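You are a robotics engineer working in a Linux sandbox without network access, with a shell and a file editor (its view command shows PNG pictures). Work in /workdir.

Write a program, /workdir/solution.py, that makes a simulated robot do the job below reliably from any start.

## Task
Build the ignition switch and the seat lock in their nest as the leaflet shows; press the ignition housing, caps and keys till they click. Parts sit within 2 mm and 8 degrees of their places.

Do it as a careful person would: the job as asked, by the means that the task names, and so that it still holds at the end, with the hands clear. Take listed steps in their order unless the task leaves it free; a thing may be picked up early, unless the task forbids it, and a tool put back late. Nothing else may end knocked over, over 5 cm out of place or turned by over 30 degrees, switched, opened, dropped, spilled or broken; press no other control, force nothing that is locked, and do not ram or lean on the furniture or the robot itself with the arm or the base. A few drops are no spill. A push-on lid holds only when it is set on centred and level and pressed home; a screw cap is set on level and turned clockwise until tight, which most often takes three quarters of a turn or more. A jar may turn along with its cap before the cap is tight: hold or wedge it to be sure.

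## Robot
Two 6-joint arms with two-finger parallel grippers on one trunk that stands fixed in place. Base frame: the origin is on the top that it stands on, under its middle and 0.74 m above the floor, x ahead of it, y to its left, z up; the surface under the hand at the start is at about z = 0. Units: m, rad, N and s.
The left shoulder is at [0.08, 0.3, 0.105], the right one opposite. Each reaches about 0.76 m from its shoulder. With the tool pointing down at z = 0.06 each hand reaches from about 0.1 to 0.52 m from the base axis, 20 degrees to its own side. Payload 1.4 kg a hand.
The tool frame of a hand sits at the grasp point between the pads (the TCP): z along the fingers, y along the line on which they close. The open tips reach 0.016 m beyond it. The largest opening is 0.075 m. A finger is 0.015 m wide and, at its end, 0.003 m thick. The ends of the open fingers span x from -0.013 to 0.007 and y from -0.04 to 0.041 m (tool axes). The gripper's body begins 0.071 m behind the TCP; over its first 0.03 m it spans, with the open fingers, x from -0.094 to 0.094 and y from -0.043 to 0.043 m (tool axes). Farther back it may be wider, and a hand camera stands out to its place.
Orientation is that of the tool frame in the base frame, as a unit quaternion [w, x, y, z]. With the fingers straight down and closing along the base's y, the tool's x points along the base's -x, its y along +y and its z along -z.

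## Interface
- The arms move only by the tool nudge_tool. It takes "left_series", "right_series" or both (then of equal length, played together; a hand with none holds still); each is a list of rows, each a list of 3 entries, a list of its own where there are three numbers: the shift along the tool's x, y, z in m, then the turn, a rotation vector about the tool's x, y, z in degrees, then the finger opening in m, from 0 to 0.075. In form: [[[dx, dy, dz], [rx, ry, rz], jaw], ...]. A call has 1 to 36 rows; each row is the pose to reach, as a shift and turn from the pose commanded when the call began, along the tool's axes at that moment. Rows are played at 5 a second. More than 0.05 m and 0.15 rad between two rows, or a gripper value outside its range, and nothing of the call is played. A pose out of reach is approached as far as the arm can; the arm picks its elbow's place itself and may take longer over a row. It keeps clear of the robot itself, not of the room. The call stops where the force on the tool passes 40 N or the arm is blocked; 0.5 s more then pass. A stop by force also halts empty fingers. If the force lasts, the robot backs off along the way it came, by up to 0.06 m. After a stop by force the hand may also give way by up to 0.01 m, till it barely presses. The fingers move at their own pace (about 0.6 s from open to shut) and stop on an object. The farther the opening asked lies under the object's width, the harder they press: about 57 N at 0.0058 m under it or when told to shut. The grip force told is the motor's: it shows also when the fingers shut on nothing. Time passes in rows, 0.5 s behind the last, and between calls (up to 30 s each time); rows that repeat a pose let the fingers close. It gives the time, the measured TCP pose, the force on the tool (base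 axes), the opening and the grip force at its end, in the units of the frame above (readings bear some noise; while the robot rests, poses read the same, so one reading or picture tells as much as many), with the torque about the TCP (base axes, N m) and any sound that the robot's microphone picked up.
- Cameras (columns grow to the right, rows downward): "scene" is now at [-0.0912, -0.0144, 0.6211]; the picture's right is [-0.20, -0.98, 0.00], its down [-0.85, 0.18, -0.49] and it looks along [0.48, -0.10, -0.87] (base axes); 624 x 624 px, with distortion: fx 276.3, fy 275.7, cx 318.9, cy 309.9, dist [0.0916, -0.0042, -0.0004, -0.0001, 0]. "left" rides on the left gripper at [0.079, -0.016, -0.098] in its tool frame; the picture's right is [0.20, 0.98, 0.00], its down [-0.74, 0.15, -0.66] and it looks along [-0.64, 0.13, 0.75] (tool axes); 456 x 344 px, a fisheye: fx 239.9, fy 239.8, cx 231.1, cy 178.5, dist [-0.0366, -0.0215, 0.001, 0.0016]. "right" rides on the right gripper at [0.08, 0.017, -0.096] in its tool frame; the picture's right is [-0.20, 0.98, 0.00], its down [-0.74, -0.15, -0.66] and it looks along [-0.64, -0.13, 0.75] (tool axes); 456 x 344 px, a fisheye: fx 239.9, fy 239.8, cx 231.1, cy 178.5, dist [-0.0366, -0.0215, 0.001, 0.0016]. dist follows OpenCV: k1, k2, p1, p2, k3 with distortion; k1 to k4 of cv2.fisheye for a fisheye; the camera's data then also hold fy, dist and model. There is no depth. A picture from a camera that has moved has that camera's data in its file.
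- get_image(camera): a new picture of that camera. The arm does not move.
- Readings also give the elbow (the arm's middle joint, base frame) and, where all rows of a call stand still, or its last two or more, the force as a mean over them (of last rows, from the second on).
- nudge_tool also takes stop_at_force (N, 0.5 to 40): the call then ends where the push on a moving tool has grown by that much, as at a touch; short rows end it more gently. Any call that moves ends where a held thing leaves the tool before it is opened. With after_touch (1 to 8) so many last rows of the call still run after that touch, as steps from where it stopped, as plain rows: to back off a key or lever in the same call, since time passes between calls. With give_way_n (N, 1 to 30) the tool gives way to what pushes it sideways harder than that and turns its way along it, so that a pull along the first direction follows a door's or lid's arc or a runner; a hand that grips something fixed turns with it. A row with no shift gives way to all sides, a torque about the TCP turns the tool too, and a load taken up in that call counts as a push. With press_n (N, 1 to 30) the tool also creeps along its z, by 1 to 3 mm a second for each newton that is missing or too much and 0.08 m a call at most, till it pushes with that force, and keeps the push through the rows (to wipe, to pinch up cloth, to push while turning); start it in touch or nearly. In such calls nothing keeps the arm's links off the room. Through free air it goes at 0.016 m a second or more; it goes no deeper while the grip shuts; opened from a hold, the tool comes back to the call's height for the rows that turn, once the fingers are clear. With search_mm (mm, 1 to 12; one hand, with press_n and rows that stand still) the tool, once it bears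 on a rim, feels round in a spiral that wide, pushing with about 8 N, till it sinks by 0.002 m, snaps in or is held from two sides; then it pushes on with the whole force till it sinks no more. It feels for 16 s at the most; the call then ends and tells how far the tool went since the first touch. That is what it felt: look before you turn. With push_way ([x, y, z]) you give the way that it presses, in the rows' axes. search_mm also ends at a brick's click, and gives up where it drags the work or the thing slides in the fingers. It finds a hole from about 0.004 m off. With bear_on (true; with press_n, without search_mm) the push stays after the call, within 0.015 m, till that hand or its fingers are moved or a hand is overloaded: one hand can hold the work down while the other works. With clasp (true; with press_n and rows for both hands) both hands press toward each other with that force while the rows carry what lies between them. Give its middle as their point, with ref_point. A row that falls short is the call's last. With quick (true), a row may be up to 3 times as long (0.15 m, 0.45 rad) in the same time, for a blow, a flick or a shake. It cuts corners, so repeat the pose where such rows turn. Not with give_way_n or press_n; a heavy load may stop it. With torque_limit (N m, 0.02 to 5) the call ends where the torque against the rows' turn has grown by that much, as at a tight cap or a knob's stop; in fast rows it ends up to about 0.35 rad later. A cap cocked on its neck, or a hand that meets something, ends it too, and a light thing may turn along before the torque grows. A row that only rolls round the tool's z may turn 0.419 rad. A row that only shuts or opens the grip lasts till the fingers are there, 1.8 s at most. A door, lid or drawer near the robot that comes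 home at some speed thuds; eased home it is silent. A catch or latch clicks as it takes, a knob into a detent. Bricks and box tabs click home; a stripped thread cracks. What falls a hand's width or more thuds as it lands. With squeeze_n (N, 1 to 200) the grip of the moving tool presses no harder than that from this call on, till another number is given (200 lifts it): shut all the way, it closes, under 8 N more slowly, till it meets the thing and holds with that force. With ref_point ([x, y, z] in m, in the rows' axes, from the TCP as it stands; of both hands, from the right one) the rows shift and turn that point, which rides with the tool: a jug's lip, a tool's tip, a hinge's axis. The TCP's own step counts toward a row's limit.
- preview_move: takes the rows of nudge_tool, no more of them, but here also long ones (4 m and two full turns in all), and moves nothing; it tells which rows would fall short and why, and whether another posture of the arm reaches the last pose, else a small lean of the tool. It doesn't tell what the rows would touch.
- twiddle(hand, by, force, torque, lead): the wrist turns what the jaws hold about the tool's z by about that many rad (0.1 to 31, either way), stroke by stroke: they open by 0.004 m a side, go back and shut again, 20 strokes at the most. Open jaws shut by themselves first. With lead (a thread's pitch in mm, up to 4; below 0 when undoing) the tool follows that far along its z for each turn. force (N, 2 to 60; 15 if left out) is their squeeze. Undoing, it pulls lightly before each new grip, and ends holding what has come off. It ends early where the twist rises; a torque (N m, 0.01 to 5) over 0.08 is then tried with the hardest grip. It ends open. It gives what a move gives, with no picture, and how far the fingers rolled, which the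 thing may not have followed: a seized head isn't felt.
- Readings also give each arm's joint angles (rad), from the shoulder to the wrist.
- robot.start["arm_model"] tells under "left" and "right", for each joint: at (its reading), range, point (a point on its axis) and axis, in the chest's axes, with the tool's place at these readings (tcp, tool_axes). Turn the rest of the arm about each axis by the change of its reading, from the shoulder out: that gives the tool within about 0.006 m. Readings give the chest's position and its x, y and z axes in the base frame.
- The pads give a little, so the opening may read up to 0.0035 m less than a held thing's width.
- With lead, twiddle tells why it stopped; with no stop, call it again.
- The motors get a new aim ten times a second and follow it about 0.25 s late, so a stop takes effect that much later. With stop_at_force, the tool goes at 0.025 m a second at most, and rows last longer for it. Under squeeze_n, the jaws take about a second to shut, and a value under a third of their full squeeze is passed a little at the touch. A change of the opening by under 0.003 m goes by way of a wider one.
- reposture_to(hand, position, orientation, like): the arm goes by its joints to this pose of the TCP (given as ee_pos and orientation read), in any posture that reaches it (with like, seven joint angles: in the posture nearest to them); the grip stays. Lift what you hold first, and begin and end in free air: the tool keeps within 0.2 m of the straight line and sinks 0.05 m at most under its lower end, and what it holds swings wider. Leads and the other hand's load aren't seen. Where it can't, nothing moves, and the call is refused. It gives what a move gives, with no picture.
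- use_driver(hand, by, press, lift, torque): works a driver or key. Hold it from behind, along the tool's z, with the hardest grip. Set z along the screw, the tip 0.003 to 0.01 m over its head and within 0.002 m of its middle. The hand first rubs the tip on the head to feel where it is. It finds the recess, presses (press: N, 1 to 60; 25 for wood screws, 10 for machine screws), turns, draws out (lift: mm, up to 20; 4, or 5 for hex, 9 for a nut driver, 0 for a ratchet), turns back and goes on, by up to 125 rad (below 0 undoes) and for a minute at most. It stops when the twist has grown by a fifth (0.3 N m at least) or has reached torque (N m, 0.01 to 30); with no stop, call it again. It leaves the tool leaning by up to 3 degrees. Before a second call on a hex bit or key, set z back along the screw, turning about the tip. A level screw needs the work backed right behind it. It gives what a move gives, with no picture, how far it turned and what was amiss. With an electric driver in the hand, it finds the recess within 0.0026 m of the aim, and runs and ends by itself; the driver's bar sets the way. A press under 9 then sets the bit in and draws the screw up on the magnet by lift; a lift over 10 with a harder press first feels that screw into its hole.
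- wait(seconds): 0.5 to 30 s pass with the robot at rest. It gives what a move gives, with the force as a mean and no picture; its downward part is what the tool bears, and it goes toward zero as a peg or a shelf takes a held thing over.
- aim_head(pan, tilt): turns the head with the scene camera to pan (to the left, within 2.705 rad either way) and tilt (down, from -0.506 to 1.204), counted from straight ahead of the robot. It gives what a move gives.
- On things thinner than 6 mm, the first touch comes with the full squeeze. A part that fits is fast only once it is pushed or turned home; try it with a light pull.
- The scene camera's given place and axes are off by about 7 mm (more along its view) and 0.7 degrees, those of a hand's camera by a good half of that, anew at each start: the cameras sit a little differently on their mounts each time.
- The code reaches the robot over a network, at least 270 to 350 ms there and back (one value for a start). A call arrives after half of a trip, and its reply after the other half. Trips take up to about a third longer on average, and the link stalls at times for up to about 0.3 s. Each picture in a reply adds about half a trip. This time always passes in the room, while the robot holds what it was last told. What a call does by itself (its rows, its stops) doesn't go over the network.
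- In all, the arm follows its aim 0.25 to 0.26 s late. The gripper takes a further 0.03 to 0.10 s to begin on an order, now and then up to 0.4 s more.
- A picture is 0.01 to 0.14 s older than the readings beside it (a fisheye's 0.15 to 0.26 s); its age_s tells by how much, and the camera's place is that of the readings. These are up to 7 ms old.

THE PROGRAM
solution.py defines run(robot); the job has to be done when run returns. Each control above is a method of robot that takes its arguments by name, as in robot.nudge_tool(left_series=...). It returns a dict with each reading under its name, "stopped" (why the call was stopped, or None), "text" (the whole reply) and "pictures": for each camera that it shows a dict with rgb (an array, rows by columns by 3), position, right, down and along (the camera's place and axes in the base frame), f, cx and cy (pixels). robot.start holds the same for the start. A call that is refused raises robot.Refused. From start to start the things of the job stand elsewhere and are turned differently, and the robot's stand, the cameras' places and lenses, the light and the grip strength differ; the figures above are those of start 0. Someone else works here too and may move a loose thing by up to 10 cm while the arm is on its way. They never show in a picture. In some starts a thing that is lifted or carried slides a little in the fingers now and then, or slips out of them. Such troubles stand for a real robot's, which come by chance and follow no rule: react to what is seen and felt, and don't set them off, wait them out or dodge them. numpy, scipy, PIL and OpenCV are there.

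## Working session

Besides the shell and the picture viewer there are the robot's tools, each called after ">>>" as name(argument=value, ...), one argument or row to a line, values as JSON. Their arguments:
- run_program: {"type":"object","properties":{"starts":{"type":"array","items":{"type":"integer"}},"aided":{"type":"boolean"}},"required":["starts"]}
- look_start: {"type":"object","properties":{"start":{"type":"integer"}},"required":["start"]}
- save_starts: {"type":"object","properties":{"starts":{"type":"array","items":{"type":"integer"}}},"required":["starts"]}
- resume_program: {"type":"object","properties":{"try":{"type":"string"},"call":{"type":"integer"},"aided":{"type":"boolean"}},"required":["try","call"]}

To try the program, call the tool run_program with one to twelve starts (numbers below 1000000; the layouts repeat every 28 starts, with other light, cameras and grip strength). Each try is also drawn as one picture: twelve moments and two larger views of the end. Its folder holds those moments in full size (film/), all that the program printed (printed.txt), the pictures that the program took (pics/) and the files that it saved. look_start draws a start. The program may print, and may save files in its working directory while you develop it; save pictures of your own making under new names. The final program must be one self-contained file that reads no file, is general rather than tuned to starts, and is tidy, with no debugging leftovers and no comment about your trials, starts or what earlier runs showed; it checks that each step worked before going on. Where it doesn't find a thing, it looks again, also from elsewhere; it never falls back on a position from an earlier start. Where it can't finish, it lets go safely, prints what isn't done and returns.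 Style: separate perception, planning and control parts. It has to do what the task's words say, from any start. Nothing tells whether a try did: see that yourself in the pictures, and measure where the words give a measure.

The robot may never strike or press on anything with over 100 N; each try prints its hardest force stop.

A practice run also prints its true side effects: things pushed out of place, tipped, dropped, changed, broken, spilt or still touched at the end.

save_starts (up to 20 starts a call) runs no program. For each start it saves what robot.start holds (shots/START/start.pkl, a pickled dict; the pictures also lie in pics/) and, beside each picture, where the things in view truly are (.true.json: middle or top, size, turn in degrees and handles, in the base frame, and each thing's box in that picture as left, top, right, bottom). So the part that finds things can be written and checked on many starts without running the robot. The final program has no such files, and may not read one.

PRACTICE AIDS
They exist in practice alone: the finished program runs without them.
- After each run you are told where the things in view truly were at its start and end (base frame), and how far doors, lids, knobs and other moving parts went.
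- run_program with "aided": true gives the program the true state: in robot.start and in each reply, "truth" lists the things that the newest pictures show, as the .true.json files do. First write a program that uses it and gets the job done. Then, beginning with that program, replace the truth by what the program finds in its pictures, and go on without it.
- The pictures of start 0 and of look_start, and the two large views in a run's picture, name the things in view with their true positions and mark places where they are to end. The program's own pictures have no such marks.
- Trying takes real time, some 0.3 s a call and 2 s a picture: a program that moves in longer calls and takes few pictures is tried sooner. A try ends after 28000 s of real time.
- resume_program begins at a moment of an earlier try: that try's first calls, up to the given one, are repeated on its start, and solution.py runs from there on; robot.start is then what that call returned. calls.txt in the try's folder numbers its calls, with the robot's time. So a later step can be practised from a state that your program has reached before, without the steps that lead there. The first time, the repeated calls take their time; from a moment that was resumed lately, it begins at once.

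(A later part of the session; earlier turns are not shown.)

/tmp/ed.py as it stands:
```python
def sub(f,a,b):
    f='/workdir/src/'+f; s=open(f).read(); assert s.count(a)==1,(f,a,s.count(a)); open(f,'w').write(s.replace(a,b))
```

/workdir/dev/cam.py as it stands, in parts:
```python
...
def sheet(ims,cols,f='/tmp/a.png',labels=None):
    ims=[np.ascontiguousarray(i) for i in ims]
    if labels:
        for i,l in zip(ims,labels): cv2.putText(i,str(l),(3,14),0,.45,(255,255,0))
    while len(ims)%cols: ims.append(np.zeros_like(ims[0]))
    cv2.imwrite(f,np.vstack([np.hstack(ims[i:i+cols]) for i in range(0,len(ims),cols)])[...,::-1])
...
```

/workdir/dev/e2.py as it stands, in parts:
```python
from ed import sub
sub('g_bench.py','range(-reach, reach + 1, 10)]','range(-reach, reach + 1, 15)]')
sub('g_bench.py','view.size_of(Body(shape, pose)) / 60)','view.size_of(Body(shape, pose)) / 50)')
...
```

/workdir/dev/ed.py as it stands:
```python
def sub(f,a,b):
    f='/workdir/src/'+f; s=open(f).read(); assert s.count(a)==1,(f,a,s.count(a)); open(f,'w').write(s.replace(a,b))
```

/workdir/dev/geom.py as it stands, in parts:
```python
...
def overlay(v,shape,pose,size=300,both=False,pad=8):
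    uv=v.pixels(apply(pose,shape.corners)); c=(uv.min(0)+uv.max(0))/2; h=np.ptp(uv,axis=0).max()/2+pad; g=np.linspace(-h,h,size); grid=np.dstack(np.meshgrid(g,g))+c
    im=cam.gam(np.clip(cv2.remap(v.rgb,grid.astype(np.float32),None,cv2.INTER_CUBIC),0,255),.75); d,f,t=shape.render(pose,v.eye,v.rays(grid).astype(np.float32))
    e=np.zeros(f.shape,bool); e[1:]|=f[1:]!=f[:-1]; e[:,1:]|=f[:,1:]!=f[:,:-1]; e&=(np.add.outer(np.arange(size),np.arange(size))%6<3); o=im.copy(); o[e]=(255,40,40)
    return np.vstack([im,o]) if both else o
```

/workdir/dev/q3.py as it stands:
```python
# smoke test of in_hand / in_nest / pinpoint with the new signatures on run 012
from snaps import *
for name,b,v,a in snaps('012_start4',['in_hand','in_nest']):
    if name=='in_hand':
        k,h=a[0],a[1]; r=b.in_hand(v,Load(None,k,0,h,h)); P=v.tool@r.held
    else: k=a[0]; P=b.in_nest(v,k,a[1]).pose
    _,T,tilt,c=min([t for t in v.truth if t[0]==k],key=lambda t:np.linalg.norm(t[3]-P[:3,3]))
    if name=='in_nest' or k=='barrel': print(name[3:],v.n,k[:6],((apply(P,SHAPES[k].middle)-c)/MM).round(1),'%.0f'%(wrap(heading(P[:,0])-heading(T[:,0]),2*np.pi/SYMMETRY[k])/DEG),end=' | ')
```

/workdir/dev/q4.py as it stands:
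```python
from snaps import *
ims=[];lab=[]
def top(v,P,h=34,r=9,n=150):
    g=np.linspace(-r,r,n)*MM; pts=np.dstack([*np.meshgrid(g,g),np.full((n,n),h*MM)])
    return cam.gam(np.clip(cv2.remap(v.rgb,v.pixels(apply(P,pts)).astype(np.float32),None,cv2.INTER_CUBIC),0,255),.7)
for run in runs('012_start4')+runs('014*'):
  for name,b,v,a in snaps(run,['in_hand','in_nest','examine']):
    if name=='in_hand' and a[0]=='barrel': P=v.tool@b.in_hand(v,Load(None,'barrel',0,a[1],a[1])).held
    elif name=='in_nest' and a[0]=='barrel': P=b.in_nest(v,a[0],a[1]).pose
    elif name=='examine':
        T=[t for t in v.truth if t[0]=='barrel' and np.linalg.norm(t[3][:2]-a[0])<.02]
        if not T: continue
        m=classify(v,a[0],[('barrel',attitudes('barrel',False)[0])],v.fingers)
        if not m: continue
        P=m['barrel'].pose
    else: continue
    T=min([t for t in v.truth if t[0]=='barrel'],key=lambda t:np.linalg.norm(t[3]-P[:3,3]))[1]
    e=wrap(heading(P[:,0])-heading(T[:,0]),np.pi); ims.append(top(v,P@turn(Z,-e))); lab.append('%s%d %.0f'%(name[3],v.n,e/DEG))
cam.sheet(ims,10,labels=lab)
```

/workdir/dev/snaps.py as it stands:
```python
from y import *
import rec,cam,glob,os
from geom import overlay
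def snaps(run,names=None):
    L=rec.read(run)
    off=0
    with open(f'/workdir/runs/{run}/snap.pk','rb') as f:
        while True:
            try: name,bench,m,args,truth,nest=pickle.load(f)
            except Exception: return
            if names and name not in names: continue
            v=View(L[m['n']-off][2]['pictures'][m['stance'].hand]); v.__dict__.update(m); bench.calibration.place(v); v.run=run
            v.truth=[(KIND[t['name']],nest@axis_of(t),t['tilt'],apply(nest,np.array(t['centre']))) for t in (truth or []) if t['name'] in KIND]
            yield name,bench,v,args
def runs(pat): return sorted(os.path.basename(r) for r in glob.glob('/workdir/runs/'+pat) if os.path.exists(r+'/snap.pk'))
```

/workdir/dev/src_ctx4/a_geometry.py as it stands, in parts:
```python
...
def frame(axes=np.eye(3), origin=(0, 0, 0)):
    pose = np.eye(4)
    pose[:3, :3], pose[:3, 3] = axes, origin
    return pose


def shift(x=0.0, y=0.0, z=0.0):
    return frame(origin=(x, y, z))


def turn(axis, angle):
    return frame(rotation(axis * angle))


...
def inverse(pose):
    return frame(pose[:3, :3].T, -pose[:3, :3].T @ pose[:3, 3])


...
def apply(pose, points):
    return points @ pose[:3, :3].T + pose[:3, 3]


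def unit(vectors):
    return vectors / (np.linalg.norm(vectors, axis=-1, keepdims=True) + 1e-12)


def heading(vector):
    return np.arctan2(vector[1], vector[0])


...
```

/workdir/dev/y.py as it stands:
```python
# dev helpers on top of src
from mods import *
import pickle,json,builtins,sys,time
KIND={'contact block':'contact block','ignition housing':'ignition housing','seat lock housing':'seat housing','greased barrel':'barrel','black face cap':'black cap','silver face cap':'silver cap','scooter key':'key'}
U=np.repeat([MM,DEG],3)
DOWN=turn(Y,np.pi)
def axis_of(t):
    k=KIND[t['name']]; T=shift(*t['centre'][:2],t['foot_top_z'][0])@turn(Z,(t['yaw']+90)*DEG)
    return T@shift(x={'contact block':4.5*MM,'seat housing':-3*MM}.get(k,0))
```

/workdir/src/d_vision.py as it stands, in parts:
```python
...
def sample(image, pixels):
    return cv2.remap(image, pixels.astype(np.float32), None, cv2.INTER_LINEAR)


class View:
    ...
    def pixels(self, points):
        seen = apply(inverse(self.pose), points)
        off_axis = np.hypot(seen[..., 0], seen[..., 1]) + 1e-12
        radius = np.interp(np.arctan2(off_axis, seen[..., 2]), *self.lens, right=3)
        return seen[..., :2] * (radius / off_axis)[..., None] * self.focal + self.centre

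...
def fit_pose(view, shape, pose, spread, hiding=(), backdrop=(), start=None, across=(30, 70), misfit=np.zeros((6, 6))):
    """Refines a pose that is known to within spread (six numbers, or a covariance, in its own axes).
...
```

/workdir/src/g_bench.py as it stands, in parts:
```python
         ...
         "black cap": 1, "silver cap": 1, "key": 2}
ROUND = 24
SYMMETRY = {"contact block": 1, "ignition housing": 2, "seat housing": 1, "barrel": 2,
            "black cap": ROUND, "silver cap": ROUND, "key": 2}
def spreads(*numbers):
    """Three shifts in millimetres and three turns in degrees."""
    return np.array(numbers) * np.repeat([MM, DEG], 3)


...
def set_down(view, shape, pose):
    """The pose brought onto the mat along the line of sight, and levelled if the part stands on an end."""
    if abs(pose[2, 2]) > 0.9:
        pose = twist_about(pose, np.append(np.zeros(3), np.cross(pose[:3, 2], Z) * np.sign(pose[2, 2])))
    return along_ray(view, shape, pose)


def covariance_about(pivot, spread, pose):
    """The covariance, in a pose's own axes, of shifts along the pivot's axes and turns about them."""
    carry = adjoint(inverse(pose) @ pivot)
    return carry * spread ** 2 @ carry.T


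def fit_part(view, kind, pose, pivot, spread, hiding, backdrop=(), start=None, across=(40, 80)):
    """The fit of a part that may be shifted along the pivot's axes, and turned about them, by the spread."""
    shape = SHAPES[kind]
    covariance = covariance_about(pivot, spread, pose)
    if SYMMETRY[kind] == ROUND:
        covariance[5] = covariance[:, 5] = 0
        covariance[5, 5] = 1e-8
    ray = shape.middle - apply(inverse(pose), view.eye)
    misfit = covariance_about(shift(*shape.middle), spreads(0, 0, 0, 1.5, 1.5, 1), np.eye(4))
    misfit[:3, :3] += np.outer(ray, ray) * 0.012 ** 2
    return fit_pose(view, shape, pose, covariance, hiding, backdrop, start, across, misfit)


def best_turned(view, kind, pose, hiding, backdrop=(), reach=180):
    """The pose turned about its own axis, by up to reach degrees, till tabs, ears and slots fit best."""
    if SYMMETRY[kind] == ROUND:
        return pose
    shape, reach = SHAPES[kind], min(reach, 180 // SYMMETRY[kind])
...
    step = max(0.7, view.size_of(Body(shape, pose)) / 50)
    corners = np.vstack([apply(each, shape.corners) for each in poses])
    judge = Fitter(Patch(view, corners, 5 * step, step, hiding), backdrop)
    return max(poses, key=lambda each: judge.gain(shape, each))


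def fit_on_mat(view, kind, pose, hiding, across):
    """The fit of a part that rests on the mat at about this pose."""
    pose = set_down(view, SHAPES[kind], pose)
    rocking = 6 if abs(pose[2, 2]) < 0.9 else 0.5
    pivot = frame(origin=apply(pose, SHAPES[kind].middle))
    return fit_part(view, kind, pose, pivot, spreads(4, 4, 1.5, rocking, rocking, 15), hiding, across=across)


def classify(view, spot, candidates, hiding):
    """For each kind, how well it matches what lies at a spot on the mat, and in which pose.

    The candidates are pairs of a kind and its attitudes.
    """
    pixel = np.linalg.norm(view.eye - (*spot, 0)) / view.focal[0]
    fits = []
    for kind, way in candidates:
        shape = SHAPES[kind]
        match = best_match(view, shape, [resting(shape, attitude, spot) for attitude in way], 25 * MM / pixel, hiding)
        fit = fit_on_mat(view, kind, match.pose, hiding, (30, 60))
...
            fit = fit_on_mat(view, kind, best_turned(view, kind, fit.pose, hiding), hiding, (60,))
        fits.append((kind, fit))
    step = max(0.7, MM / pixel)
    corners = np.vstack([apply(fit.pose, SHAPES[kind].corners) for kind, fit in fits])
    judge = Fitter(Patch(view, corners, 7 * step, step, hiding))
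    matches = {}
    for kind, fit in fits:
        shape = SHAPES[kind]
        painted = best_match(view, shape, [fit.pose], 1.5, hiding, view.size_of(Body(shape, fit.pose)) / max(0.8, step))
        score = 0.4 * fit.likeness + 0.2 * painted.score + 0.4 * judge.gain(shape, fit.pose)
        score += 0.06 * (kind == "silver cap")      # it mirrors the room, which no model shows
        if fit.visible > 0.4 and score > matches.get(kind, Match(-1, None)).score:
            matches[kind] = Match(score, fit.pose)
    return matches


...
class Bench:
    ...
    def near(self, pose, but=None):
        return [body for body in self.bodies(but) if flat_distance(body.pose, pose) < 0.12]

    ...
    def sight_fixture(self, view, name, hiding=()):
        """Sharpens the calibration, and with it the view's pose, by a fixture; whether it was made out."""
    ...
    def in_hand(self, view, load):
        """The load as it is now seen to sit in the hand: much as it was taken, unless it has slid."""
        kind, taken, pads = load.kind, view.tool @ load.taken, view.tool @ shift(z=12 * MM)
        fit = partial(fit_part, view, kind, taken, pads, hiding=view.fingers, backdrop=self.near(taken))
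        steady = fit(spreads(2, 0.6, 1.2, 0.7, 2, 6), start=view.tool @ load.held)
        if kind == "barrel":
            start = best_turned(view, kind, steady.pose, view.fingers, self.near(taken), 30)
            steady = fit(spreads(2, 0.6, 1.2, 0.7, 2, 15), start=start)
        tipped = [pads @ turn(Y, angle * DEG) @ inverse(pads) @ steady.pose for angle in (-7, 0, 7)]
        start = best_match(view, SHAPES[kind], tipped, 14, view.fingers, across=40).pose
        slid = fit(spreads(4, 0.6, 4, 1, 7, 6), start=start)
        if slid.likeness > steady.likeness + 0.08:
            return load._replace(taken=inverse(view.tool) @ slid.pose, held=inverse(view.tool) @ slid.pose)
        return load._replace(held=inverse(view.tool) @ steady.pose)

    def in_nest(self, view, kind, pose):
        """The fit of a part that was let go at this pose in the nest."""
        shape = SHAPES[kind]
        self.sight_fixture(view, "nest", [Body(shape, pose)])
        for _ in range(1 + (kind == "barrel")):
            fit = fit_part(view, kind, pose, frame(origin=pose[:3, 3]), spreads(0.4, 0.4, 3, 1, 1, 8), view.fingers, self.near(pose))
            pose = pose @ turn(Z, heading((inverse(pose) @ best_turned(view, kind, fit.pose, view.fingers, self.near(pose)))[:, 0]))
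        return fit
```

View /tmp/a.png

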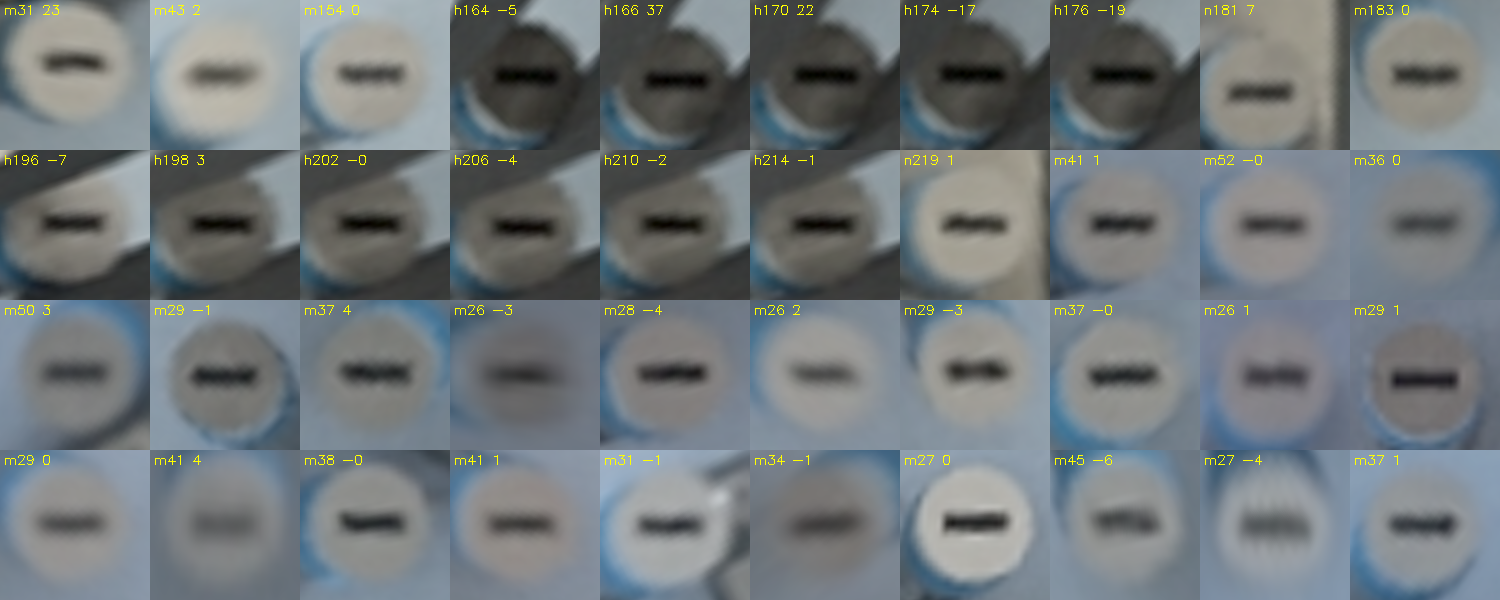

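```bash
cd /workdir/dev; export OMP_NUM_THREADS=1; python - <<'E'
from ed import sub
sub('g_bench.py','''def fit_part(view, kind''','''def keyway(view, pose):
    """The shift and the turn within a barrel's face that bring its dark slot to where it is seen, or None."""
    cell, top = 0.3 * MM, SHAPES["barrel"].high
    if unit(apply(inverse(pose), view.eye) - top)[2] < 0.3:
        return None
    x, y = np.mgrid[-30:31, -30:31] * cell
    face = np.log(sample(view.rgb.mean(2), view.pixels(apply(pose, np.dstack([x, y, 0 * x + top[2]])))) + 8)
    x, y = x[12:-12, 12:-12], y[12:-12, 12:-12]
    disc = (np.hypot(x, y) < 5.3 * MM).astype(np.float32)
    best = Match(0.7, None)
    for angle in np.arange(-90, 90, 1.5) * DEG:
        along, across = x * np.cos(angle) + y * np.sin(angle), y * np.cos(angle) - x * np.sin(angle)
        slot = np.clip((np.abs(along) - 4 * MM) / (1.5 * MM), -0.5, 0.5) - 0.5
        slot *= 0.5 - np.clip((np.abs(across) - 1.1 * MM) / (1.5 * MM), -0.5, 0.5)
        scores = cv2.matchTemplate(face, slot.astype(np.float32), cv2.TM_CCOEFF_NORMED, mask=disc)
        _, score, _, where = cv2.minMaxLoc(np.nan_to_num(scores, posinf=0))
        if score > best.score:
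            best = Match(score, shift(*(np.array(where[::-1]) - 12) * cell) @ turn(Z, angle))
    return best.pose


def fit_part(view, kind''')
sub('g_bench.py','''    covariance = covariance_about(pivot, spread, pose)
    if SYMMETRY[kind] == ROUND:
        covariance[5] = covariance[:, 5] = 0
        covariance[5, 5] = 1e-8
    ray = shape.middle - apply(inverse(pose), view.eye)
    misfit = covariance_about(shift(*shape.middle), spreads(0, 0, 0, 1.5, 1.5, 1), np.eye(4))
    misfit[:3, :3] += np.outer(ray, ray) * 0.012 ** 2
    return fit_pose(view, shape, pose, covariance, hiding, backdrop, start, across, misfit)
''','''
    def fit(pose, start, across):
        covariance = covariance_about(pivot, spread, pose)
        if kind in TURNED:
            covariance[5] = covariance[:, 5] = 0
            covariance[5, 5] = 1e-8
        ray = shape.middle - apply(inverse(pose), view.eye)
        misfit = covariance_about(shift(*shape.middle), spreads(0, 0, 0, 1.5, 1.5, 1), np.eye(4))
        misfit[:3, :3] += np.outer(ray, ray) * 0.012 ** 2
        return fit_pose(view, shape, pose, covariance, hiding, backdrop, start, across, misfit)

    first = fit(pose, start, across)
    slot = keyway(view, first.pose) if kind == "barrel" else None
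    return first if slot is None else fit(pose @ frame(slot[:3, :3]), first.pose @ slot, across[-1:])
''')
sub('g_bench.py','''ROUND = 24
''','''TURNED = ("barrel", "black cap", "silver cap")      # their outlines do not show how they are turned
ROUND = 24
''')
sub('g_bench.py','''def best_turned(view, kind, pose, hiding, backdrop=(), reach=180):
    """The pose turned about its own axis, by up to reach degrees, till tabs, ears and slots fit best."""
    if SYMMETRY[kind] == ROUND:
        return pose
    shape, reach = SHAPES[kind], min(reach, 180 // SYMMETRY[kind])
    poses = [pose @ turn(Z, angle * DEG) for angle in range(-reach, reach + 1, 15)]
''','''def best_turned(view, kind, pose, hiding):
    """The pose turned about its own axis till its tab or its ears fit best."""
    shape = SHAPES[kind]
    poses = [pose @ turn(Z, angle * DEG) for angle in range(0, 360 // SYMMETRY[kind], 15)]
''')
sub('g_bench.py','5 * step, step, hiding), backdrop)\n    return max(poses','5 * step, step, hiding))\n    return max(poses')
sub('g_bench.py','''    pose = set_down(view, SHAPES[kind], pose)
    rocking = 6 if abs(pose[2, 2]) < 0.9 else 0.5
    pivot = frame(origin=apply(pose, SHAPES[kind].middle))
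    return fit_part(view, kind, pose, pivot, spreads(4, 4, 1.5, rocking, rocking, 15), hiding, across=across)
''','''    standing = abs(pose[2, 2]) > 0.9
    spread = spreads(4, 4, 1.5, 0.5, 0.5, 15) if standing else spreads(4, 4, 1.5, 6, 6, 15)

    def fit(pose, across):
        pose = set_down(view, SHAPES[kind], pose)
        return fit_part(view, kind, pose, frame(origin=apply(pose, SHAPES[kind].middle)), spread, hiding, across=across)

    first = fit(pose, across)
    if first.likeness < 0.4 or kind in TURNED or not standing:
        return first
    return fit(best_turned(view, kind, first.pose, hiding), across[-1:])
''')
sub('g_bench.py','''        fit = fit_on_mat(view, kind, match.pose, hiding, (30, 60))
        if fit.likeness > 0.4 and abs(fit.pose[2, 2]) > 0.9 and SYMMETRY[kind] != ROUND:
            fit = fit_on_mat(view, kind, best_turned(view, kind, fit.pose, hiding), hiding, (60,))
        fits.append((kind, fit))
''','''        fits.append((kind, fit_on_mat(view, kind, match.pose, hiding, (30, 60))))
''')
sub('g_bench.py','''            if abs(pose[2, 2]) > 0.9:
                fit = fit_on_mat(view, kind, best_turned(view, kind, fit.pose, hiding), hiding, (80,))
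''','')
sub('g_bench.py','''        if kind == "barrel":
            start = best_turned(view, kind, steady.pose, view.fingers, self.near(taken), 30)
            steady = fit(spreads(2, 0.6, 1.2, 0.7, 2, 15), start=start)
''','')
sub('g_bench.py','''        for _ in range(1 + (kind == "barrel")):
            fit = fit_part(view, kind, pose, frame(origin=pose[:3, 3]), spreads(0.4, 0.4, 3, 1, 1, 8), view.fingers, self.near(pose))
            pose = pose @ turn(Z, heading((inverse(pose) @ best_turned(view, kind, fit.pose, view.fingers, self.near(pose)))[:, 0]))
        return fit
''','''        return fit_part(view, kind, pose, pose, spreads(0.4, 0.4, 2.5, 1, 1, 8), view.fingers, self.near(pose))
''')
E
python q4.py; python q3.py
```

```text
nest 107 contac [ 0.1 -0.2 -0.6] 0 | nest 132 igniti [ 0.4  0.1 -0.4] -0 | nest 152 seat h [ 0.1 -0.1  0.2] -0 | hand 164 barrel [ 0.1 -0.9 -0.3] 3 | hand 166 barrel [-0.4 -0.8 -0.6] 1 | hand 170 barrel [ 0.7 -1.2 -0.9] 3 | hand 174 barrel [ 0.9 -0.8 -0.3] 3 | hand 176 barrel [ 1.  -0.3 -1.3] 3 | nest 181 barrel [ 0.3 -0.2 -0.1] -2 | hand 196 barrel [2.2 3.5 2.6] 1 | hand 198 barrel [1.  0.3 0.6] 1 | hand 202 barrel [ 0.9 -0.7 -0.7] 1 | hand 206 barrel [ 1.6 -0.4 -1.8] 1 | hand 210 barrel [ 2.  -0.7 -1.4] 1 | hand 214 barrel [ 1.2 -0.6 -1.2] 0 | nest 219 barrel [-0.3 -0.3  0.6] 2 | nest 249 black  [0.1 0.1 0.6] -7 | nest 271 silver [ 0.4 -0.6  2.7] -0 | nest 298 key [ 0.7  0.4 -1. ] 1 | nest 319 key [0.6 0.  0.8] 4 | 
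```

View /tmp/a.png

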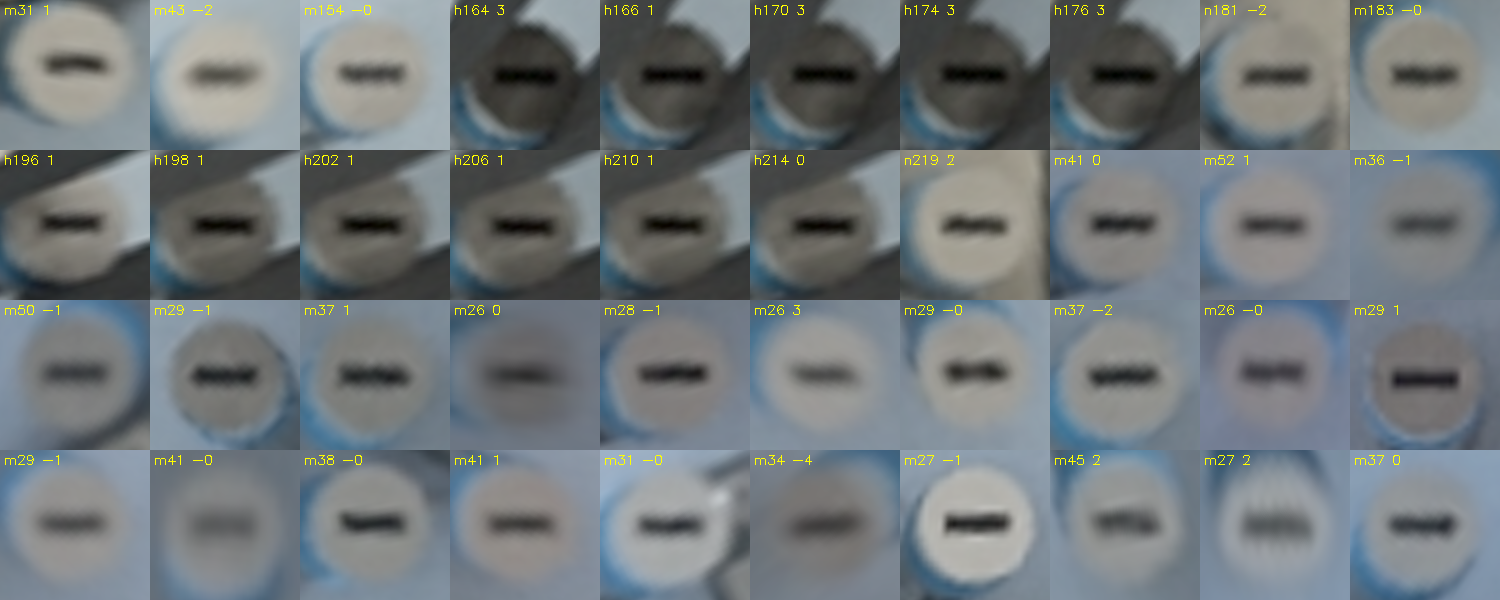

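>>> run_program(
  starts=[0,12,20,16,21,23,14,17,19,26,27,9],
  aided=true,
)

```text
start 0: the program ran to its end; ended at 1807 s after 608 calls; force stops 0; side effects: none; picture: runs/015_start0/film.png
truly, at the start (base frame, m): contact block middle [0.387, -0.18, 0.01], turned 18.0 degrees; seat lock housing middle [0.256, -0.431, 0.015], turned -177.0 degrees; greased barrel middle [0.188, 0.0, 0.017], turned 46.0 degrees; greased barrel middle [0.369, -0.058, 0.017], turned 121.0 degrees; ignition housing middle [0.177, 0.218, 0.015], turned -167.0 degrees; black face cap middle [0.34, 0.027, 0.008], turned 103.0 degrees; silver face cap middle [0.324, -0.226, 0.008], turned 14.0 degrees; scooter key middle [0.333, -0.331, 0.031], turned -90.0 degrees; scooter key middle [0.333, -0.373, 0.031], turned -90.0 degrees; stock carton middle [0.65, 0.38, 0.045], turned -84.0 degrees; leaflet middle [0.585, -0.039, 0.133], turned -90.0 degrees; stock carton middle [0.66, -0.57, 0.045], turned -94.0 degrees
truly, at the end (base frame, m): contact block middle [0.293, -0.07, 0.016], turned -90.0 degrees; seat lock housing middle [0.301, -0.144, 0.021], turned -89.0 degrees; greased barrel middle [0.299, -0.144, 0.026], turned 91.0 degrees; ignition housing middle [0.298, -0.07, 0.035], turned 90.0 degrees; black face cap middle [0.298, -0.07, 0.051], turned 58.0 degrees; silver face cap middle [0.298, -0.144, 0.037], turned -1.0 degrees; scooter key middle [0.333, -0.331, 0.031], turned -90.0 degrees; scooter key middle [0.333, -0.373, 0.031], turned -90.0 degrees; stock carton middle [0.65, 0.38, 0.045], turned -84.0 degrees

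start 12: the program ran to its end; ended at 2034 s after 610 calls; force stops 0; side effects: none; picture: runs/015_start12/film.png
truly, at the start (base frame, m): contact block middle [0.375, 0.131, 0.01], turned 23.0 degrees; seat lock housing middle [0.325, -0.094, 0.015], turned 77.0 degrees; greased barrel middle [0.239, 0.157, 0.017], turned 16.0 degrees; greased barrel middle [0.186, -0.007, 0.017], turned -149.0 degrees; ignition housing middle [0.304, 0.356, 0.015], turned 20.0 degrees; black face cap middle [0.39, 0.053, 0.008], turned -100.0 degrees; silver face cap middle [0.276, -0.164, 0.008], turned -76.0 degrees; scooter key middle [0.283, -0.231, 0.031], turned -90.0 degrees; scooter key middle [0.283, -0.273, 0.031], turned -90.0 degrees; stock carton middle [0.6, 0.48, 0.045], turned -84.0 degrees; stock carton middle [0.61, -0.47, 0.045], turned -94.0 degrees; leaflet middle [0.558, 0.031, 0.133], turned -95.0 degrees
truly, at the end (base frame, m): contact block middle [0.243, 0.03, 0.016], turned -89.0 degrees; seat lock housing middle [0.251, -0.044, 0.021], turned -90.0 degrees; ignition housing middle [0.248, 0.03, 0.035], turned -90.0 degrees; black face cap middle [0.248, 0.03, 0.051], turned -84.0 degrees; silver face cap middle [0.248, -0.044, 0.037], turned -32.0 degrees; scooter key middle [0.247, 0.03, 0.056], turned -94.0 degrees; scooter key middle [0.283, -0.273, 0.031], turned -90.0 degrees; stock carton middle [0.61, -0.47, 0.045], turned -94.0 degrees
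CRASH Trouble('the left arm fell short')

start 20: the program ran to its end; ended at 579 s after 255 calls; force stops 0; side effects: none; picture: runs/015_start20/film.png
truly, at the start (base frame, m): contact block middle [0.434, 0.081, 0.01], turned -146.0 degrees; seat lock housing middle [0.286, 0.115, 0.015], turned -78.0 degrees; greased barrel middle [0.401, -0.095, 0.017], turned 180.0 degrees; greased barrel middle [0.19, -0.046, 0.017], turned -47.0 degrees; ignition housing middle [0.193, 0.203, 0.015], turned -111.0 degrees; black face cap middle [0.369, -0.205, 0.008], turned -16.0 degrees; silver face cap middle [0.208, -0.098, 0.008], turned -45.0 degrees; scooter key middle [0.333, -0.281, 0.031], turned -90.0 degrees; scooter key middle [0.333, -0.323, 0.031], turned -90.0 degrees; leaflet middle [0.572, -0.184, 0.133], turned -86.0 degrees; stock carton middle [0.65, 0.43, 0.045], turned -84.0 degrees; stock carton middle [0.66, -0.52, 0.045], turned -94.0 degrees
truly, at the end (base frame, m): contact block middle [0.293, -0.02, 0.016], turned -90.0 degrees; seat lock housing middle [0.301, -0.094, 0.021], turned -90.0 degrees; greased barrel middle [0.298, -0.094, 0.026], turned 89.0 degrees; ignition housing middle [0.298, -0.02, 0.035], turned -90.0 degrees; black face cap middle [0.298, -0.02, 0.051], turned 14.0 degrees; silver face cap middle [0.298, -0.094, 0.037], turned -45.0 degrees; scooter key middle [0.297, -0.02, 0.056], turned -92.0 degrees; scooter key middle [0.297, -0.094, 0.042], turned -84.0 degrees; stock carton middle [0.65, 0.43, 0.045], turned -84.0 degrees

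start 16: the program ran to its end; ended at 682 s after 212 calls; force stops 0; side effects: none; picture: runs/015_start16/film.png
truly, at the start (base frame, m): contact block middle [0.157, -0.261, 0.01], turned -11.0 degrees; seat lock housing middle [0.269, -0.345, 0.015], turned 90.0 degrees; greased barrel middle [0.223, 0.117, 0.017], turned -29.0 degrees; greased barrel middle [0.175, -0.077, 0.017], turned 157.0 degrees; ignition housing middle [0.089, 0.093, 0.015], turned -93.0 degrees; black face cap middle [0.16, 0.236, 0.008], turned -115.0 degrees; silver face cap middle [0.195, 0.023, 0.008], turned 166.0 degrees; scooter key middle [0.333, -0.281, 0.031], turned -90.0 degrees; scooter key middle [0.333, -0.323, 0.031], turned -90.0 degrees; stock carton middle [0.65, 0.43, 0.045], turned -84.0 degrees; leaflet middle [0.525, 0.013, 0.133], turned -88.0 degrees; stock carton middle [0.66, -0.52, 0.045], turned -94.0 degrees
truly, at the end (base frame, m): contact block middle [0.293, -0.02, 0.016], turned -90.0 degrees; seat lock housing middle [0.233, -0.317, 0.012], turned 39.0 degrees; greased barrel middle [0.223, 0.117, 0.017], turned -29.0 degrees; greased barrel middle [0.175, -0.077, 0.017], turned 157.0 degrees; ignition housing middle [0.298, -0.02, 0.035], turned -89.0 degrees; black face cap middle [0.16, 0.236, 0.008], turned -115.0 degrees; silver face cap middle [0.195, 0.023, 0.008], turned 166.0 degrees; scooter key middle [0.333, -0.281, 0.031], turned -90.0 degrees; scooter key middle [0.333, -0.323, 0.031], turned -90.0 degrees; stock carton middle [0.65, 0.43, 0.045], turned -84.0 degrees

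start 21: the program ran to its end; ended at 703 s after 282 calls; force stops 0; side effects: none; picture: runs/015_start21/film.png
truly, at the start (base frame, m): contact block middle [0.459, 0.298, 0.01], turned -102.0 degrees; seat lock housing middle [0.228, -0.179, 0.015], turned 178.0 degrees; greased barrel middle [0.529, 0.143, 0.017], turned 173.0 degrees; greased barrel middle [0.239, 0.211, 0.017], turned 71.0 degrees; ignition housing middle [0.11, 0.118, 0.015], turned 105.0 degrees; black face cap middle [0.42, 0.046, 0.008], turned -72.0 degrees; silver face cap middle [0.276, 0.083, 0.008], turned -94.0 degrees; scooter key middle [0.333, -0.281, 0.031], turned -90.0 degrees; scooter key middle [0.333, -0.323, 0.031], turned -90.0 degrees; leaflet middle [0.578, -0.101, 0.133], turned -87.0 degrees; stock carton middle [0.65, 0.43, 0.045], turned -84.0 degrees; stock carton middle [0.66, -0.52, 0.045], turned -94.0 degrees
truly, at the end (base frame, m): contact block middle [0.294, -0.02, 0.016], turned -90.0 degrees; seat lock housing middle [0.301, -0.094, 0.021], turned -90.0 degrees; greased barrel middle [0.298, -0.094, 0.026], turned 93.0 degrees; greased barrel middle [0.298, -0.019, 0.04], turned 86.0 degrees; ignition housing middle [0.298, -0.02, 0.035], turned 89.0 degrees; black face cap middle [0.298, -0.02, 0.051], turned -41.0 degrees; silver face cap middle [0.298, -0.094, 0.037], turned -109.0 degrees; scooter key middle [0.297, -0.094, 0.042], turned -89.0 degrees; scooter key middle [0.297, -0.019, 0.056], turned -96.0 degrees; stock carton middle [0.65, 0.43, 0.045], turned -84.0 degrees

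start 23: the program ran to its end; ended at 599 s after 251 calls; force stops 0; side effects: none; picture: runs/015_start23/film.png
truly, at the start (base frame, m): contact block middle [0.321, 0.177, 0.01], turned 29.0 degrees; seat lock housing middle [0.274, -0.167, 0.015], turned -74.0 degrees; greased barrel middle [0.222, 0.204, 0.017], turned 83.0 degrees; greased barrel middle [0.228, -0.034, 0.017], turned 150.0 degrees; ignition housing middle [0.426, 0.302, 0.015], turned -129.0 degrees; black face cap middle [0.096, -0.027, 0.008], turned -101.0 degrees; silver face cap middle [0.386, 0.017, 0.008], turned 41.0 degrees; scooter key middle [0.333, -0.231, 0.031], turned -90.0 degrees; scooter key middle [0.333, -0.273, 0.031], turned -90.0 degrees; leaflet middle [0.591, 0.062, 0.133], turned -85.0 degrees; stock carton middle [0.65, 0.48, 0.045], turned -84.0 degrees; stock carton middle [0.66, -0.47, 0.045], turned -94.0 degrees
truly, at the end (base frame, m): contact block middle [0.294, 0.03, 0.016], turned -89.0 degrees; seat lock housing middle [0.301, -0.044, 0.021], turned -90.0 degrees; greased barrel middle [0.298, 0.03, 0.04], turned 88.0 degrees; greased barrel middle [0.298, -0.043, 0.026], turned 92.0 degrees; ignition housing middle [0.298, 0.03, 0.035], turned 90.0 degrees; black face cap middle [0.298, 0.03, 0.051], turned 154.0 degrees; silver face cap middle [0.298, -0.044, 0.037], turned 11.0 degrees; scooter key middle [0.298, -0.043, 0.042], turned -89.0 degrees; scooter key middle [0.299, 0.03, 0.056], turned -90.0 degrees

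start 14: the program ran to its end; ended at 604 s after 205 calls; force stops 0; side effects: sc seat is still touched; picture: runs/015_start14/film.png
truly, at the start (base frame, m): contact block middle [0.169, 0.018, 0.01], turned -46.0 degrees; seat lock housing middle [0.333, 0.245, 0.015], turned -136.0 degrees; greased barrel middle [0.397, 0.467, 0.017], turned -2.0 degrees; greased barrel middle [0.208, 0.263, 0.017], turned 176.0 degrees; ignition housing middle [0.289, 0.366, 0.015], turned -63.0 degrees; black face cap middle [0.413, 0.134, 0.008], turned 164.0 degrees; silver face cap middle [0.212, -0.168, 0.008], turned -20.0 degrees; scooter key middle [0.333, -0.131, 0.031], turned -90.0 degrees; scooter key middle [0.333, -0.173, 0.031], turned -90.0 degrees; leaflet middle [0.557, 0.164, 0.133], turned -94.0 degrees; stock carton middle [0.66, -0.37, 0.045], turned -94.0 degrees; stock carton middle [0.65, 0.58, 0.045], turned -84.0 degrees
truly, at the end (base frame, m): contact block middle [0.293, 0.13, 0.016], turned -89.0 degrees; seat lock housing middle [0.186, 0.454, 0.099], turned 155.0 degrees; greased barrel middle [0.397, 0.467, 0.017], turned -2.0 degrees; greased barrel middle [0.208, 0.263, 0.017], turned 176.0 degrees; ignition housing middle [0.298, 0.13, 0.035], turned -89.0 degrees; black face cap middle [0.413, 0.134, 0.008], turned 164.0 degrees; silver face cap middle [0.212, -0.168, 0.008], turned -20.0 degrees; scooter key middle [0.333, -0.131, 0.031], turned -90.0 degrees; scooter key middle [0.333, -0.173, 0.031], turned -90.0 degrees; stock carton middle [0.66, -0.37, 0.045], turned -94.0 degrees

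start 17: the program ran to its end; ended at 653 s after 258 calls; force stops 0; side effects: none; picture: runs/015_start17/film.png
truly, at the start (base frame, m): contact block middle [0.167, 0.099, 0.01], turned 179.0 degrees; seat lock housing middle [0.417, 0.016, 0.015], turned 133.0 degrees; greased barrel middle [0.307, 0.208, 0.017], turned 17.0 degrees; greased barrel middle [0.306, 0.135, 0.017], turned -66.0 degrees; ignition housing middle [0.26, 0.387, 0.015], turned -89.0 degrees; black face cap middle [0.181, -0.038, 0.008], turned -26.0 degrees; silver face cap middle [0.159, -0.228, 0.008], turned -141.0 degrees; scooter key middle [0.333, -0.231, 0.031], turned -90.0 degrees; scooter key middle [0.333, -0.273, 0.031], turned -90.0 degrees; leaflet middle [0.582, 0.09, 0.133], turned -88.0 degrees; stock carton middle [0.65, 0.48, 0.045], turned -84.0 degrees; stock carton middle [0.66, -0.47, 0.045], turned -94.0 degrees
truly, at the end (base frame, m): contact block middle [0.294, 0.03, 0.016], turned -90.0 degrees; seat lock housing middle [0.301, -0.044, 0.021], turned -90.0 degrees; greased barrel middle [0.298, -0.044, 0.026], turned -90.0 degrees; greased barrel middle [0.298, 0.031, 0.04], turned -91.0 degrees; ignition housing middle [0.298, 0.03, 0.035], turned -89.0 degrees; black face cap middle [0.298, 0.03, 0.051], turned 4.0 degrees; silver face cap middle [0.298, -0.044, 0.037], turned -66.0 degrees; scooter key middle [0.297, -0.044, 0.042], turned -90.0 degrees; scooter key middle [0.297, 0.031, 0.056], turned -91.0 degrees

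start 19: the program ran to its end; ended at 630 s after 229 calls; force stops 0; side effects: none; picture: runs/015_start19/film.png
truly, at the start (base frame, m): contact block middle [0.213, 0.036, 0.01], turned 105.0 degrees; seat lock housing middle [0.409, 0.089, 0.015], turned -110.0 degrees; greased barrel middle [0.317, 0.475, 0.017], turned 171.0 degrees; ignition housing middle [0.206, 0.201, 0.015], turned 102.0 degrees; black face cap middle [0.15, 0.176, 0.008], turned -34.0 degrees; silver face cap middle [0.165, -0.179, 0.008], turned -94.0 degrees; scooter key middle [0.333, -0.081, 0.031], turned -90.0 degrees; scooter key middle [0.333, -0.123, 0.031], turned -90.0 degrees; leaflet middle [0.569, 0.169, 0.133], turned -90.0 degrees; stock carton middle [0.66, -0.32, 0.045], turned -94.0 degrees; stock carton middle [0.65, 0.63, 0.045], turned -84.0 degrees
truly, at the end (base frame, m): contact block middle [0.294, 0.18, 0.016], turned -90.0 degrees; seat lock housing middle [0.301, 0.106, 0.021], turned -91.0 degrees; greased barrel middle [0.298, 0.18, 0.04], turned 87.0 degrees; ignition housing middle [0.298, 0.18, 0.035], turned 90.0 degrees; black face cap middle [0.15, 0.176, 0.008], turned -34.0 degrees; silver face cap middle [0.165, -0.179, 0.008], turned -94.0 degrees; scooter key middle [0.333, -0.081, 0.031], turned -90.0 degrees; scooter key middle [0.333, -0.123, 0.031], turned -90.0 degrees; stock carton middle [0.66, -0.32, 0.045], turned -94.0 degrees

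start 26: the program ran to its end; ended at 760 s after 227 calls; force stops 0; side effects: none; picture: runs/015_start26/film.png
truly, at the start (base frame, m): contact block middle [0.367, 0.039, 0.01], turned 170.0 degrees; seat lock housing middle [0.115, -0.155, 0.015], turned -71.0 degrees; greased barrel middle [0.327, 0.21, 0.017], turned -67.0 degrees; greased barrel middle [0.132, 0.227, 0.017], turned -150.0 degrees; ignition housing middle [0.43, -0.008, 0.015], turned -62.0 degrees; black face cap middle [0.26, 0.151, 0.008], turned -41.0 degrees; silver face cap middle [0.19, -0.093, 0.008], turned -8.0 degrees; scooter key middle [0.333, -0.231, 0.031], turned -90.0 degrees; scooter key middle [0.333, -0.273, 0.031], turned -90.0 degrees; leaflet middle [0.585, -0.04, 0.133], turned -92.0 degrees; stock carton middle [0.66, -0.47, 0.045], turned -94.0 degrees; stock carton middle [0.65, 0.48, 0.045], turned -84.0 degrees
truly, at the end (base frame, m): contact block middle [0.148, -0.001, 0.01], turned -66.0 degrees; seat lock housing middle [0.115, -0.155, 0.015], turned -71.0 degrees; greased barrel middle [0.327, 0.21, 0.017], turned -67.0 degrees; greased barrel middle [0.132, 0.227, 0.017], turned -150.0 degrees; ignition housing middle [0.43, -0.008, 0.015], turned -62.0 degrees; black face cap middle [0.26, 0.151, 0.008], turned -41.0 degrees; silver face cap middle [0.19, -0.093, 0.008], turned -8.0 degrees; scooter key middle [0.333, -0.231, 0.031], turned -90.0 degrees; scooter key middle [0.333, -0.273, 0.031], turned -90.0 degrees

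start 27: the program ran to its end; ended at 318 s after 99 calls; force stops 0; side effects: none; picture: runs/015_start27/film.png
truly, at the start (base frame, m): contact block middle [0.448, 0.425, 0.01], turned -98.0 degrees; seat lock housing middle [0.339, -0.098, 0.015], turned 83.0 degrees; greased barrel middle [0.477, 0.316, 0.017], turned 26.0 degrees; greased barrel middle [0.256, 0.223, 0.017], turned -71.0 degrees; ignition housing middle [0.193, 0.147, 0.015], turned 148.0 degrees; black face cap middle [0.36, 0.198, 0.008], turned -9.0 degrees; silver face cap middle [0.172, -0.232, 0.008], turned -157.0 degrees; scooter key middle [0.333, -0.181, 0.031], turned -90.0 degrees; scooter key middle [0.333, -0.223, 0.031], turned -90.0 degrees; leaflet middle [0.559, 0.068, 0.133], turned -82.0 degrees; stock carton middle [0.66, -0.42, 0.045], turned -94.0 degrees; stock carton middle [0.65, 0.53, 0.045], turned -84.0 degrees
truly, at the end (base frame, m): contact block middle [0.293, 0.08, 0.016], turned -89.0 degrees; seat lock housing middle [0.341, -0.098, 0.015], turned 84.0 degrees; greased barrel middle [0.477, 0.316, 0.017], turned 26.0 degrees; greased barrel middle [0.256, 0.223, 0.017], turned -71.0 degrees; ignition housing middle [0.298, 0.08, 0.035], turned 90.0 degrees; black face cap middle [0.36, 0.198, 0.008], turned -9.0 degrees; silver face cap middle [0.172, -0.232, 0.008], turned -157.0 degrees; scooter key middle [0.333, -0.181, 0.031], turned -90.0 degrees; scooter key middle [0.333, -0.223, 0.031], turned -90.0 degrees; stock carton middle [0.66, -0.42, 0.045], turned -94.0 degrees

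start 9: the program ran to its end; ended at 567 s after 220 calls; force stops 0; side effects: sc key is still touched; picture: runs/015_start9/film.png
truly, at the start (base frame, m): contact block middle [0.453, 0.252, 0.01], turned 166.0 degrees; seat lock housing middle [0.165, 0.203, 0.015], turned 93.0 degrees; greased barrel middle [0.409, 0.116, 0.017], turned 126.0 degrees; greased barrel middle [0.35, 0.168, 0.017], turned -167.0 degrees; ignition housing middle [0.197, 0.074, 0.015], turned -143.0 degrees; black face cap middle [0.168, -0.01, 0.008], turned 40.0 degrees; silver face cap middle [0.287, -0.147, 0.008], turned -174.0 degrees; scooter key middle [0.333, -0.231, 0.031], turned -90.0 degrees; scooter key middle [0.333, -0.273, 0.031], turned -90.0 degrees; stock carton middle [0.65, 0.48, 0.045], turned -84.0 degrees; stock carton middle [0.66, -0.47, 0.045], turned -94.0 degrees; leaflet middle [0.616, 0.001, 0.133], turned -90.0 degrees
truly, at the end (base frame, m): contact block middle [0.293, 0.03, 0.016], turned -92.0 degrees; seat lock housing middle [0.301, -0.044, 0.021], turned -90.0 degrees; greased barrel middle [0.298, 0.029, 0.04], turned 85.0 degrees; greased barrel middle [0.299, -0.044, 0.026], turned 89.0 degrees; ignition housing middle [0.298, 0.03, 0.035], turned -90.0 degrees; black face cap middle [0.298, 0.03, 0.051], turned 25.0 degrees; silver face cap middle [0.298, -0.044, 0.037], turned -159.0 degrees; scooter key middle [0.333, -0.231, 0.031], turned -90.0 degrees; scooter key middle [0.195, -0.451, 0.093], turned -140.0 degrees
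```

```bash
cd /workdir/runs; for s in 0 12 16 14 19 26 27 9 21; do echo "--- $s"; grep "!!\|HOOK\|heard': '[^s]\|left the tool" 015_start$s/dbg.txt | cut -c1-125 | uniq -c | head -9; done
```

```text
--- 0
      1 !! ignition key: the key is no longer there; trying again
      1 !! ignition key: stopped in row 31 (left hand): the arm was blocked (forearm on the other arm); the commanded pose is now the
      1 !! ignition key: the right arm fell short; trying again
      1 !! ignition key: the left arm fell short; trying again
      1 !! ignition key: the right arm fell short; trying again
      1 !! ignition key: the left arm fell short; trying again
      1 !! ignition key: no grip on the key can be reached; trying again
      1 !! ignition key: the right arm fell short; trying again
      1 !! Stopped: the ignition key could not be built in.  Not done: ignition key, seat lock key.
--- 12
      1 !! silver cap: the silver cap is no longer there; trying again
      1 !! ignition key: the key is no longer there; trying again
      3 !! seat lock key: the right arm fell short; trying again
      1 !! seat lock key: the right arm has no clear way; trying again
      1 !! seat lock key: the left arm fell short; trying again
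      1 !! seat lock key: the right arm has no clear way; trying again
      1 !! seat lock key: no grip on the key can be reached; trying again
      1 !! seat lock key: the left arm has no clear way; trying again
      1 !! Stopped: the seat lock key could not be built in.  Not done: seat lock key.
--- 16
      1 !! seat lock housing: the grip on the seat housing has the wrong width; trying again
      1   [134 372s] stopped in row 9 (right hand): the held thing left the tool; the commanded pose is now the measured one 
      1 !! seat lock housing: stopped in row 9 (right hand): the held thing left the tool; the commanded pose is now the measured one
      3 !! seat lock housing: no grip on the seat housing can be reached; trying again
      1 !! seat lock housing: the left arm fell short; trying again
      1 !! Stopped: the left arm fell short.  Not done: seat lock housing, ignition barrel, seat lock barrel, black cap, silver cap, 
--- 14
      1 !! seat lock housing: the seat housing keeps changing its place; trying again
      7 !! seat lock housing: the seat lock housing does not go home; trying again
      1 !! Stopped: the seat lock housing could not be built in.  Not done: seat lock housing, ignition barrel, seat lock barrel, bla
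--- 19
      1 !! seat lock barrel: no grip on the barrel can be reached; trying again
      1 !! seat lock barrel: the right arm fell short; trying again
      1 !! Stopped: no barrel is to be seen.  Not done: seat lock barrel, black cap, silver cap, ignition key, seat lock key.
--- 26
      1 !! contact block: the part has slipped out; trying again
      1 !! contact block: the left arm fell short; trying again
      1 !! Stopped: the contact block could not be built in.  Not done: contact block, ignition housing, seat lock housing, ignition 
--- 27
      1 !! seat lock housing: the part has slipped out; trying again
      1   [98 314s] stopped in row 1 (right hand): the held thing left the tool; the commanded pose is now the measured one 
      1 !! Stopped: stopped in row 1 (right hand): the held thing left the tool; the commanded pose is now the measured one.  Not don
--- 9
      8 !! ignition key: the key cannot be put down as it is held; trying again
      1 !! Stopped: the ignition key could not be built in.  Not done: ignition key, seat lock key.
--- 21
```

```bash
cd /workdir/runs; f(){ awk "/== $2/{p=1} p" 015_start$1/dbg.txt | grep -v "sight nest True" | cut -c1-${4:-150} | head -$3; echo; }; f 0 "ignition key" 7; f 12 "silver cap" 6;  f 12 "ignition key" 5; f 9 "ignition key" 14; f 27 "seat lock housing" 12
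```

```text
== ignition key call 226 536s
  sight key holder False 0.49 [-0.9 -5.5  1.7 -0.5 -0.9 -0.6]
  pinpoint #228 False 0.32 {err [-1.3  3.5  0. ] yaw 1 tilt 0/0}
 look at [  34. -226.] 540s
  examine #230 [  34. -226.] d 108 silver 0.75 BLANK
  sight key holder False 0.47 [-1.2 -5.9  1.5 -1.  -0.3 -0.6]
  pinpoint #232 True 0.38 {err [-0.8  3.5  0. ] yaw 1 tilt 0/0}

== silver cap call 178 470s
  examine #181 [  27. -162.] d 73 silver 0.44 {err [-0.7 -1.5 -0.2] yaw 1 tilt 0/0}
 grip right cost 0.7 lean 0  482s
  pinpoint #185 False 0.19 {err [-0.7 -1.5 -0.2] yaw 1 tilt 0/0}
!! silver cap: the silver cap is no longer there; trying again
 look at [  27. -163.] 491s

== ignition key call 208 532s
  sight key holder False 0.52 [ 1.2 -5.9  0.  -0.4 -0.6 -0.1]
  pinpoint #210 True 0.41 {err [-1.4  3.9  0. ] yaw -0 tilt 0/0}
 grip right cost 0.4 lean 0  537s
  sight key holder False 0.55 [ 1.3 -5.7  0.4 -0.4 -0.9 -0.1]

== ignition key call 209 544s
  sight key holder True 0.61 [ 0.3  0.  -0.1 -0.1 -0.6 -0.1]
  pinpoint #211 True 0.4 {err [-0.3 -0.2 -0.1] yaw -0 tilt 0/0}
 grip right cost 0.4 lean 0  549s
  sight key holder False 0.53 [ 0.5 -0.4  0.6 -0.  -0.5  0.1]
  pinpoint #214 True 0.41 {err [-0.3 -0.2 -0.1] yaw -0 tilt 0/0}
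  opening 5.7
  in hand #218 [0.36, 0.87] SLID [-2.5  0.1  0.3 -0.1 -1.2 -2. ] {err [ 2.   0.2 -1.3] yaw 2 tilt 1/0} T [-0.  -0.1 25.6]
!! ignition key: the key cannot be put down as it is held; trying again
!! ignition key: the key cannot be put down as it is held; trying again
!! ignition key: the key cannot be put down as it is held; trying again
!! ignition key: the key cannot be put down as it is held; trying again
!! ignition key: the key cannot be put down as it is held; trying again
!! ignition key: the key cannot be put down as it is held; trying again

== seat lock housing call 87 287s
  examine #90 [  46. -146.] d 74 seat h 0.75 silver 0.28 black  0.16 {err [6.1 0.2 0.1] yaw -1 tilt 0/0}
 grip right cost 0.8 lean 0  298s
  pinpoint #94 True 0.76 {err [ 6.1  0.2 -0.1] yaw 0 tilt 0/0}
  opening 0.0
!! seat lock housing: the part has slipped out; trying again
  [98 314s] stopped in row 1 (right hand): the held thing left the tool; the commanded pose is now the measured one 
!! Stopped: stopped in row 1 (right hand): the held thing left the tool; the commanded pose is now the measured one.  Not done: seat lock housing, ign
END 318s
```

```bash
cd /workdir/dev; export OMP_NUM_THREADS=1; cat > q5.py <<'E'
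from snaps import *
ims=[];lab=[]
for run in ['015_start%d'%s for s in (0,12,9,20,21,23,17)]:
  for name,b,v,a in snaps(run,['pinpoint']):
    if a[0].kind=='key':
        P=b.fixtures['key holder'].pose; T=[t for t in v.truth if t[0]=='key']; 
        c=apply(P,np.array([0,0,.028])); uv=v.pixels(c); g=np.linspace(-75,75,260); grid=np.dstack(np.meshgrid(g,g))+uv
        ims.append(cam.gam(np.clip(cv2.remap(v.rgb,grid.astype(np.float32),None,cv2.INTER_CUBIC),0,255),.7)); lab.append(run[9:]+' #%d'%v.n)
        b.sight_fixture(v,'key holder')
        ims.append(overlay(v,SHAPES['full key holder'],b.fixtures['key holder'].pose,260,pad=10)); lab.append('')
        break
cam.sheet(ims,6,labels=lab)
E
python q5.py
```

```text
(no output)
```

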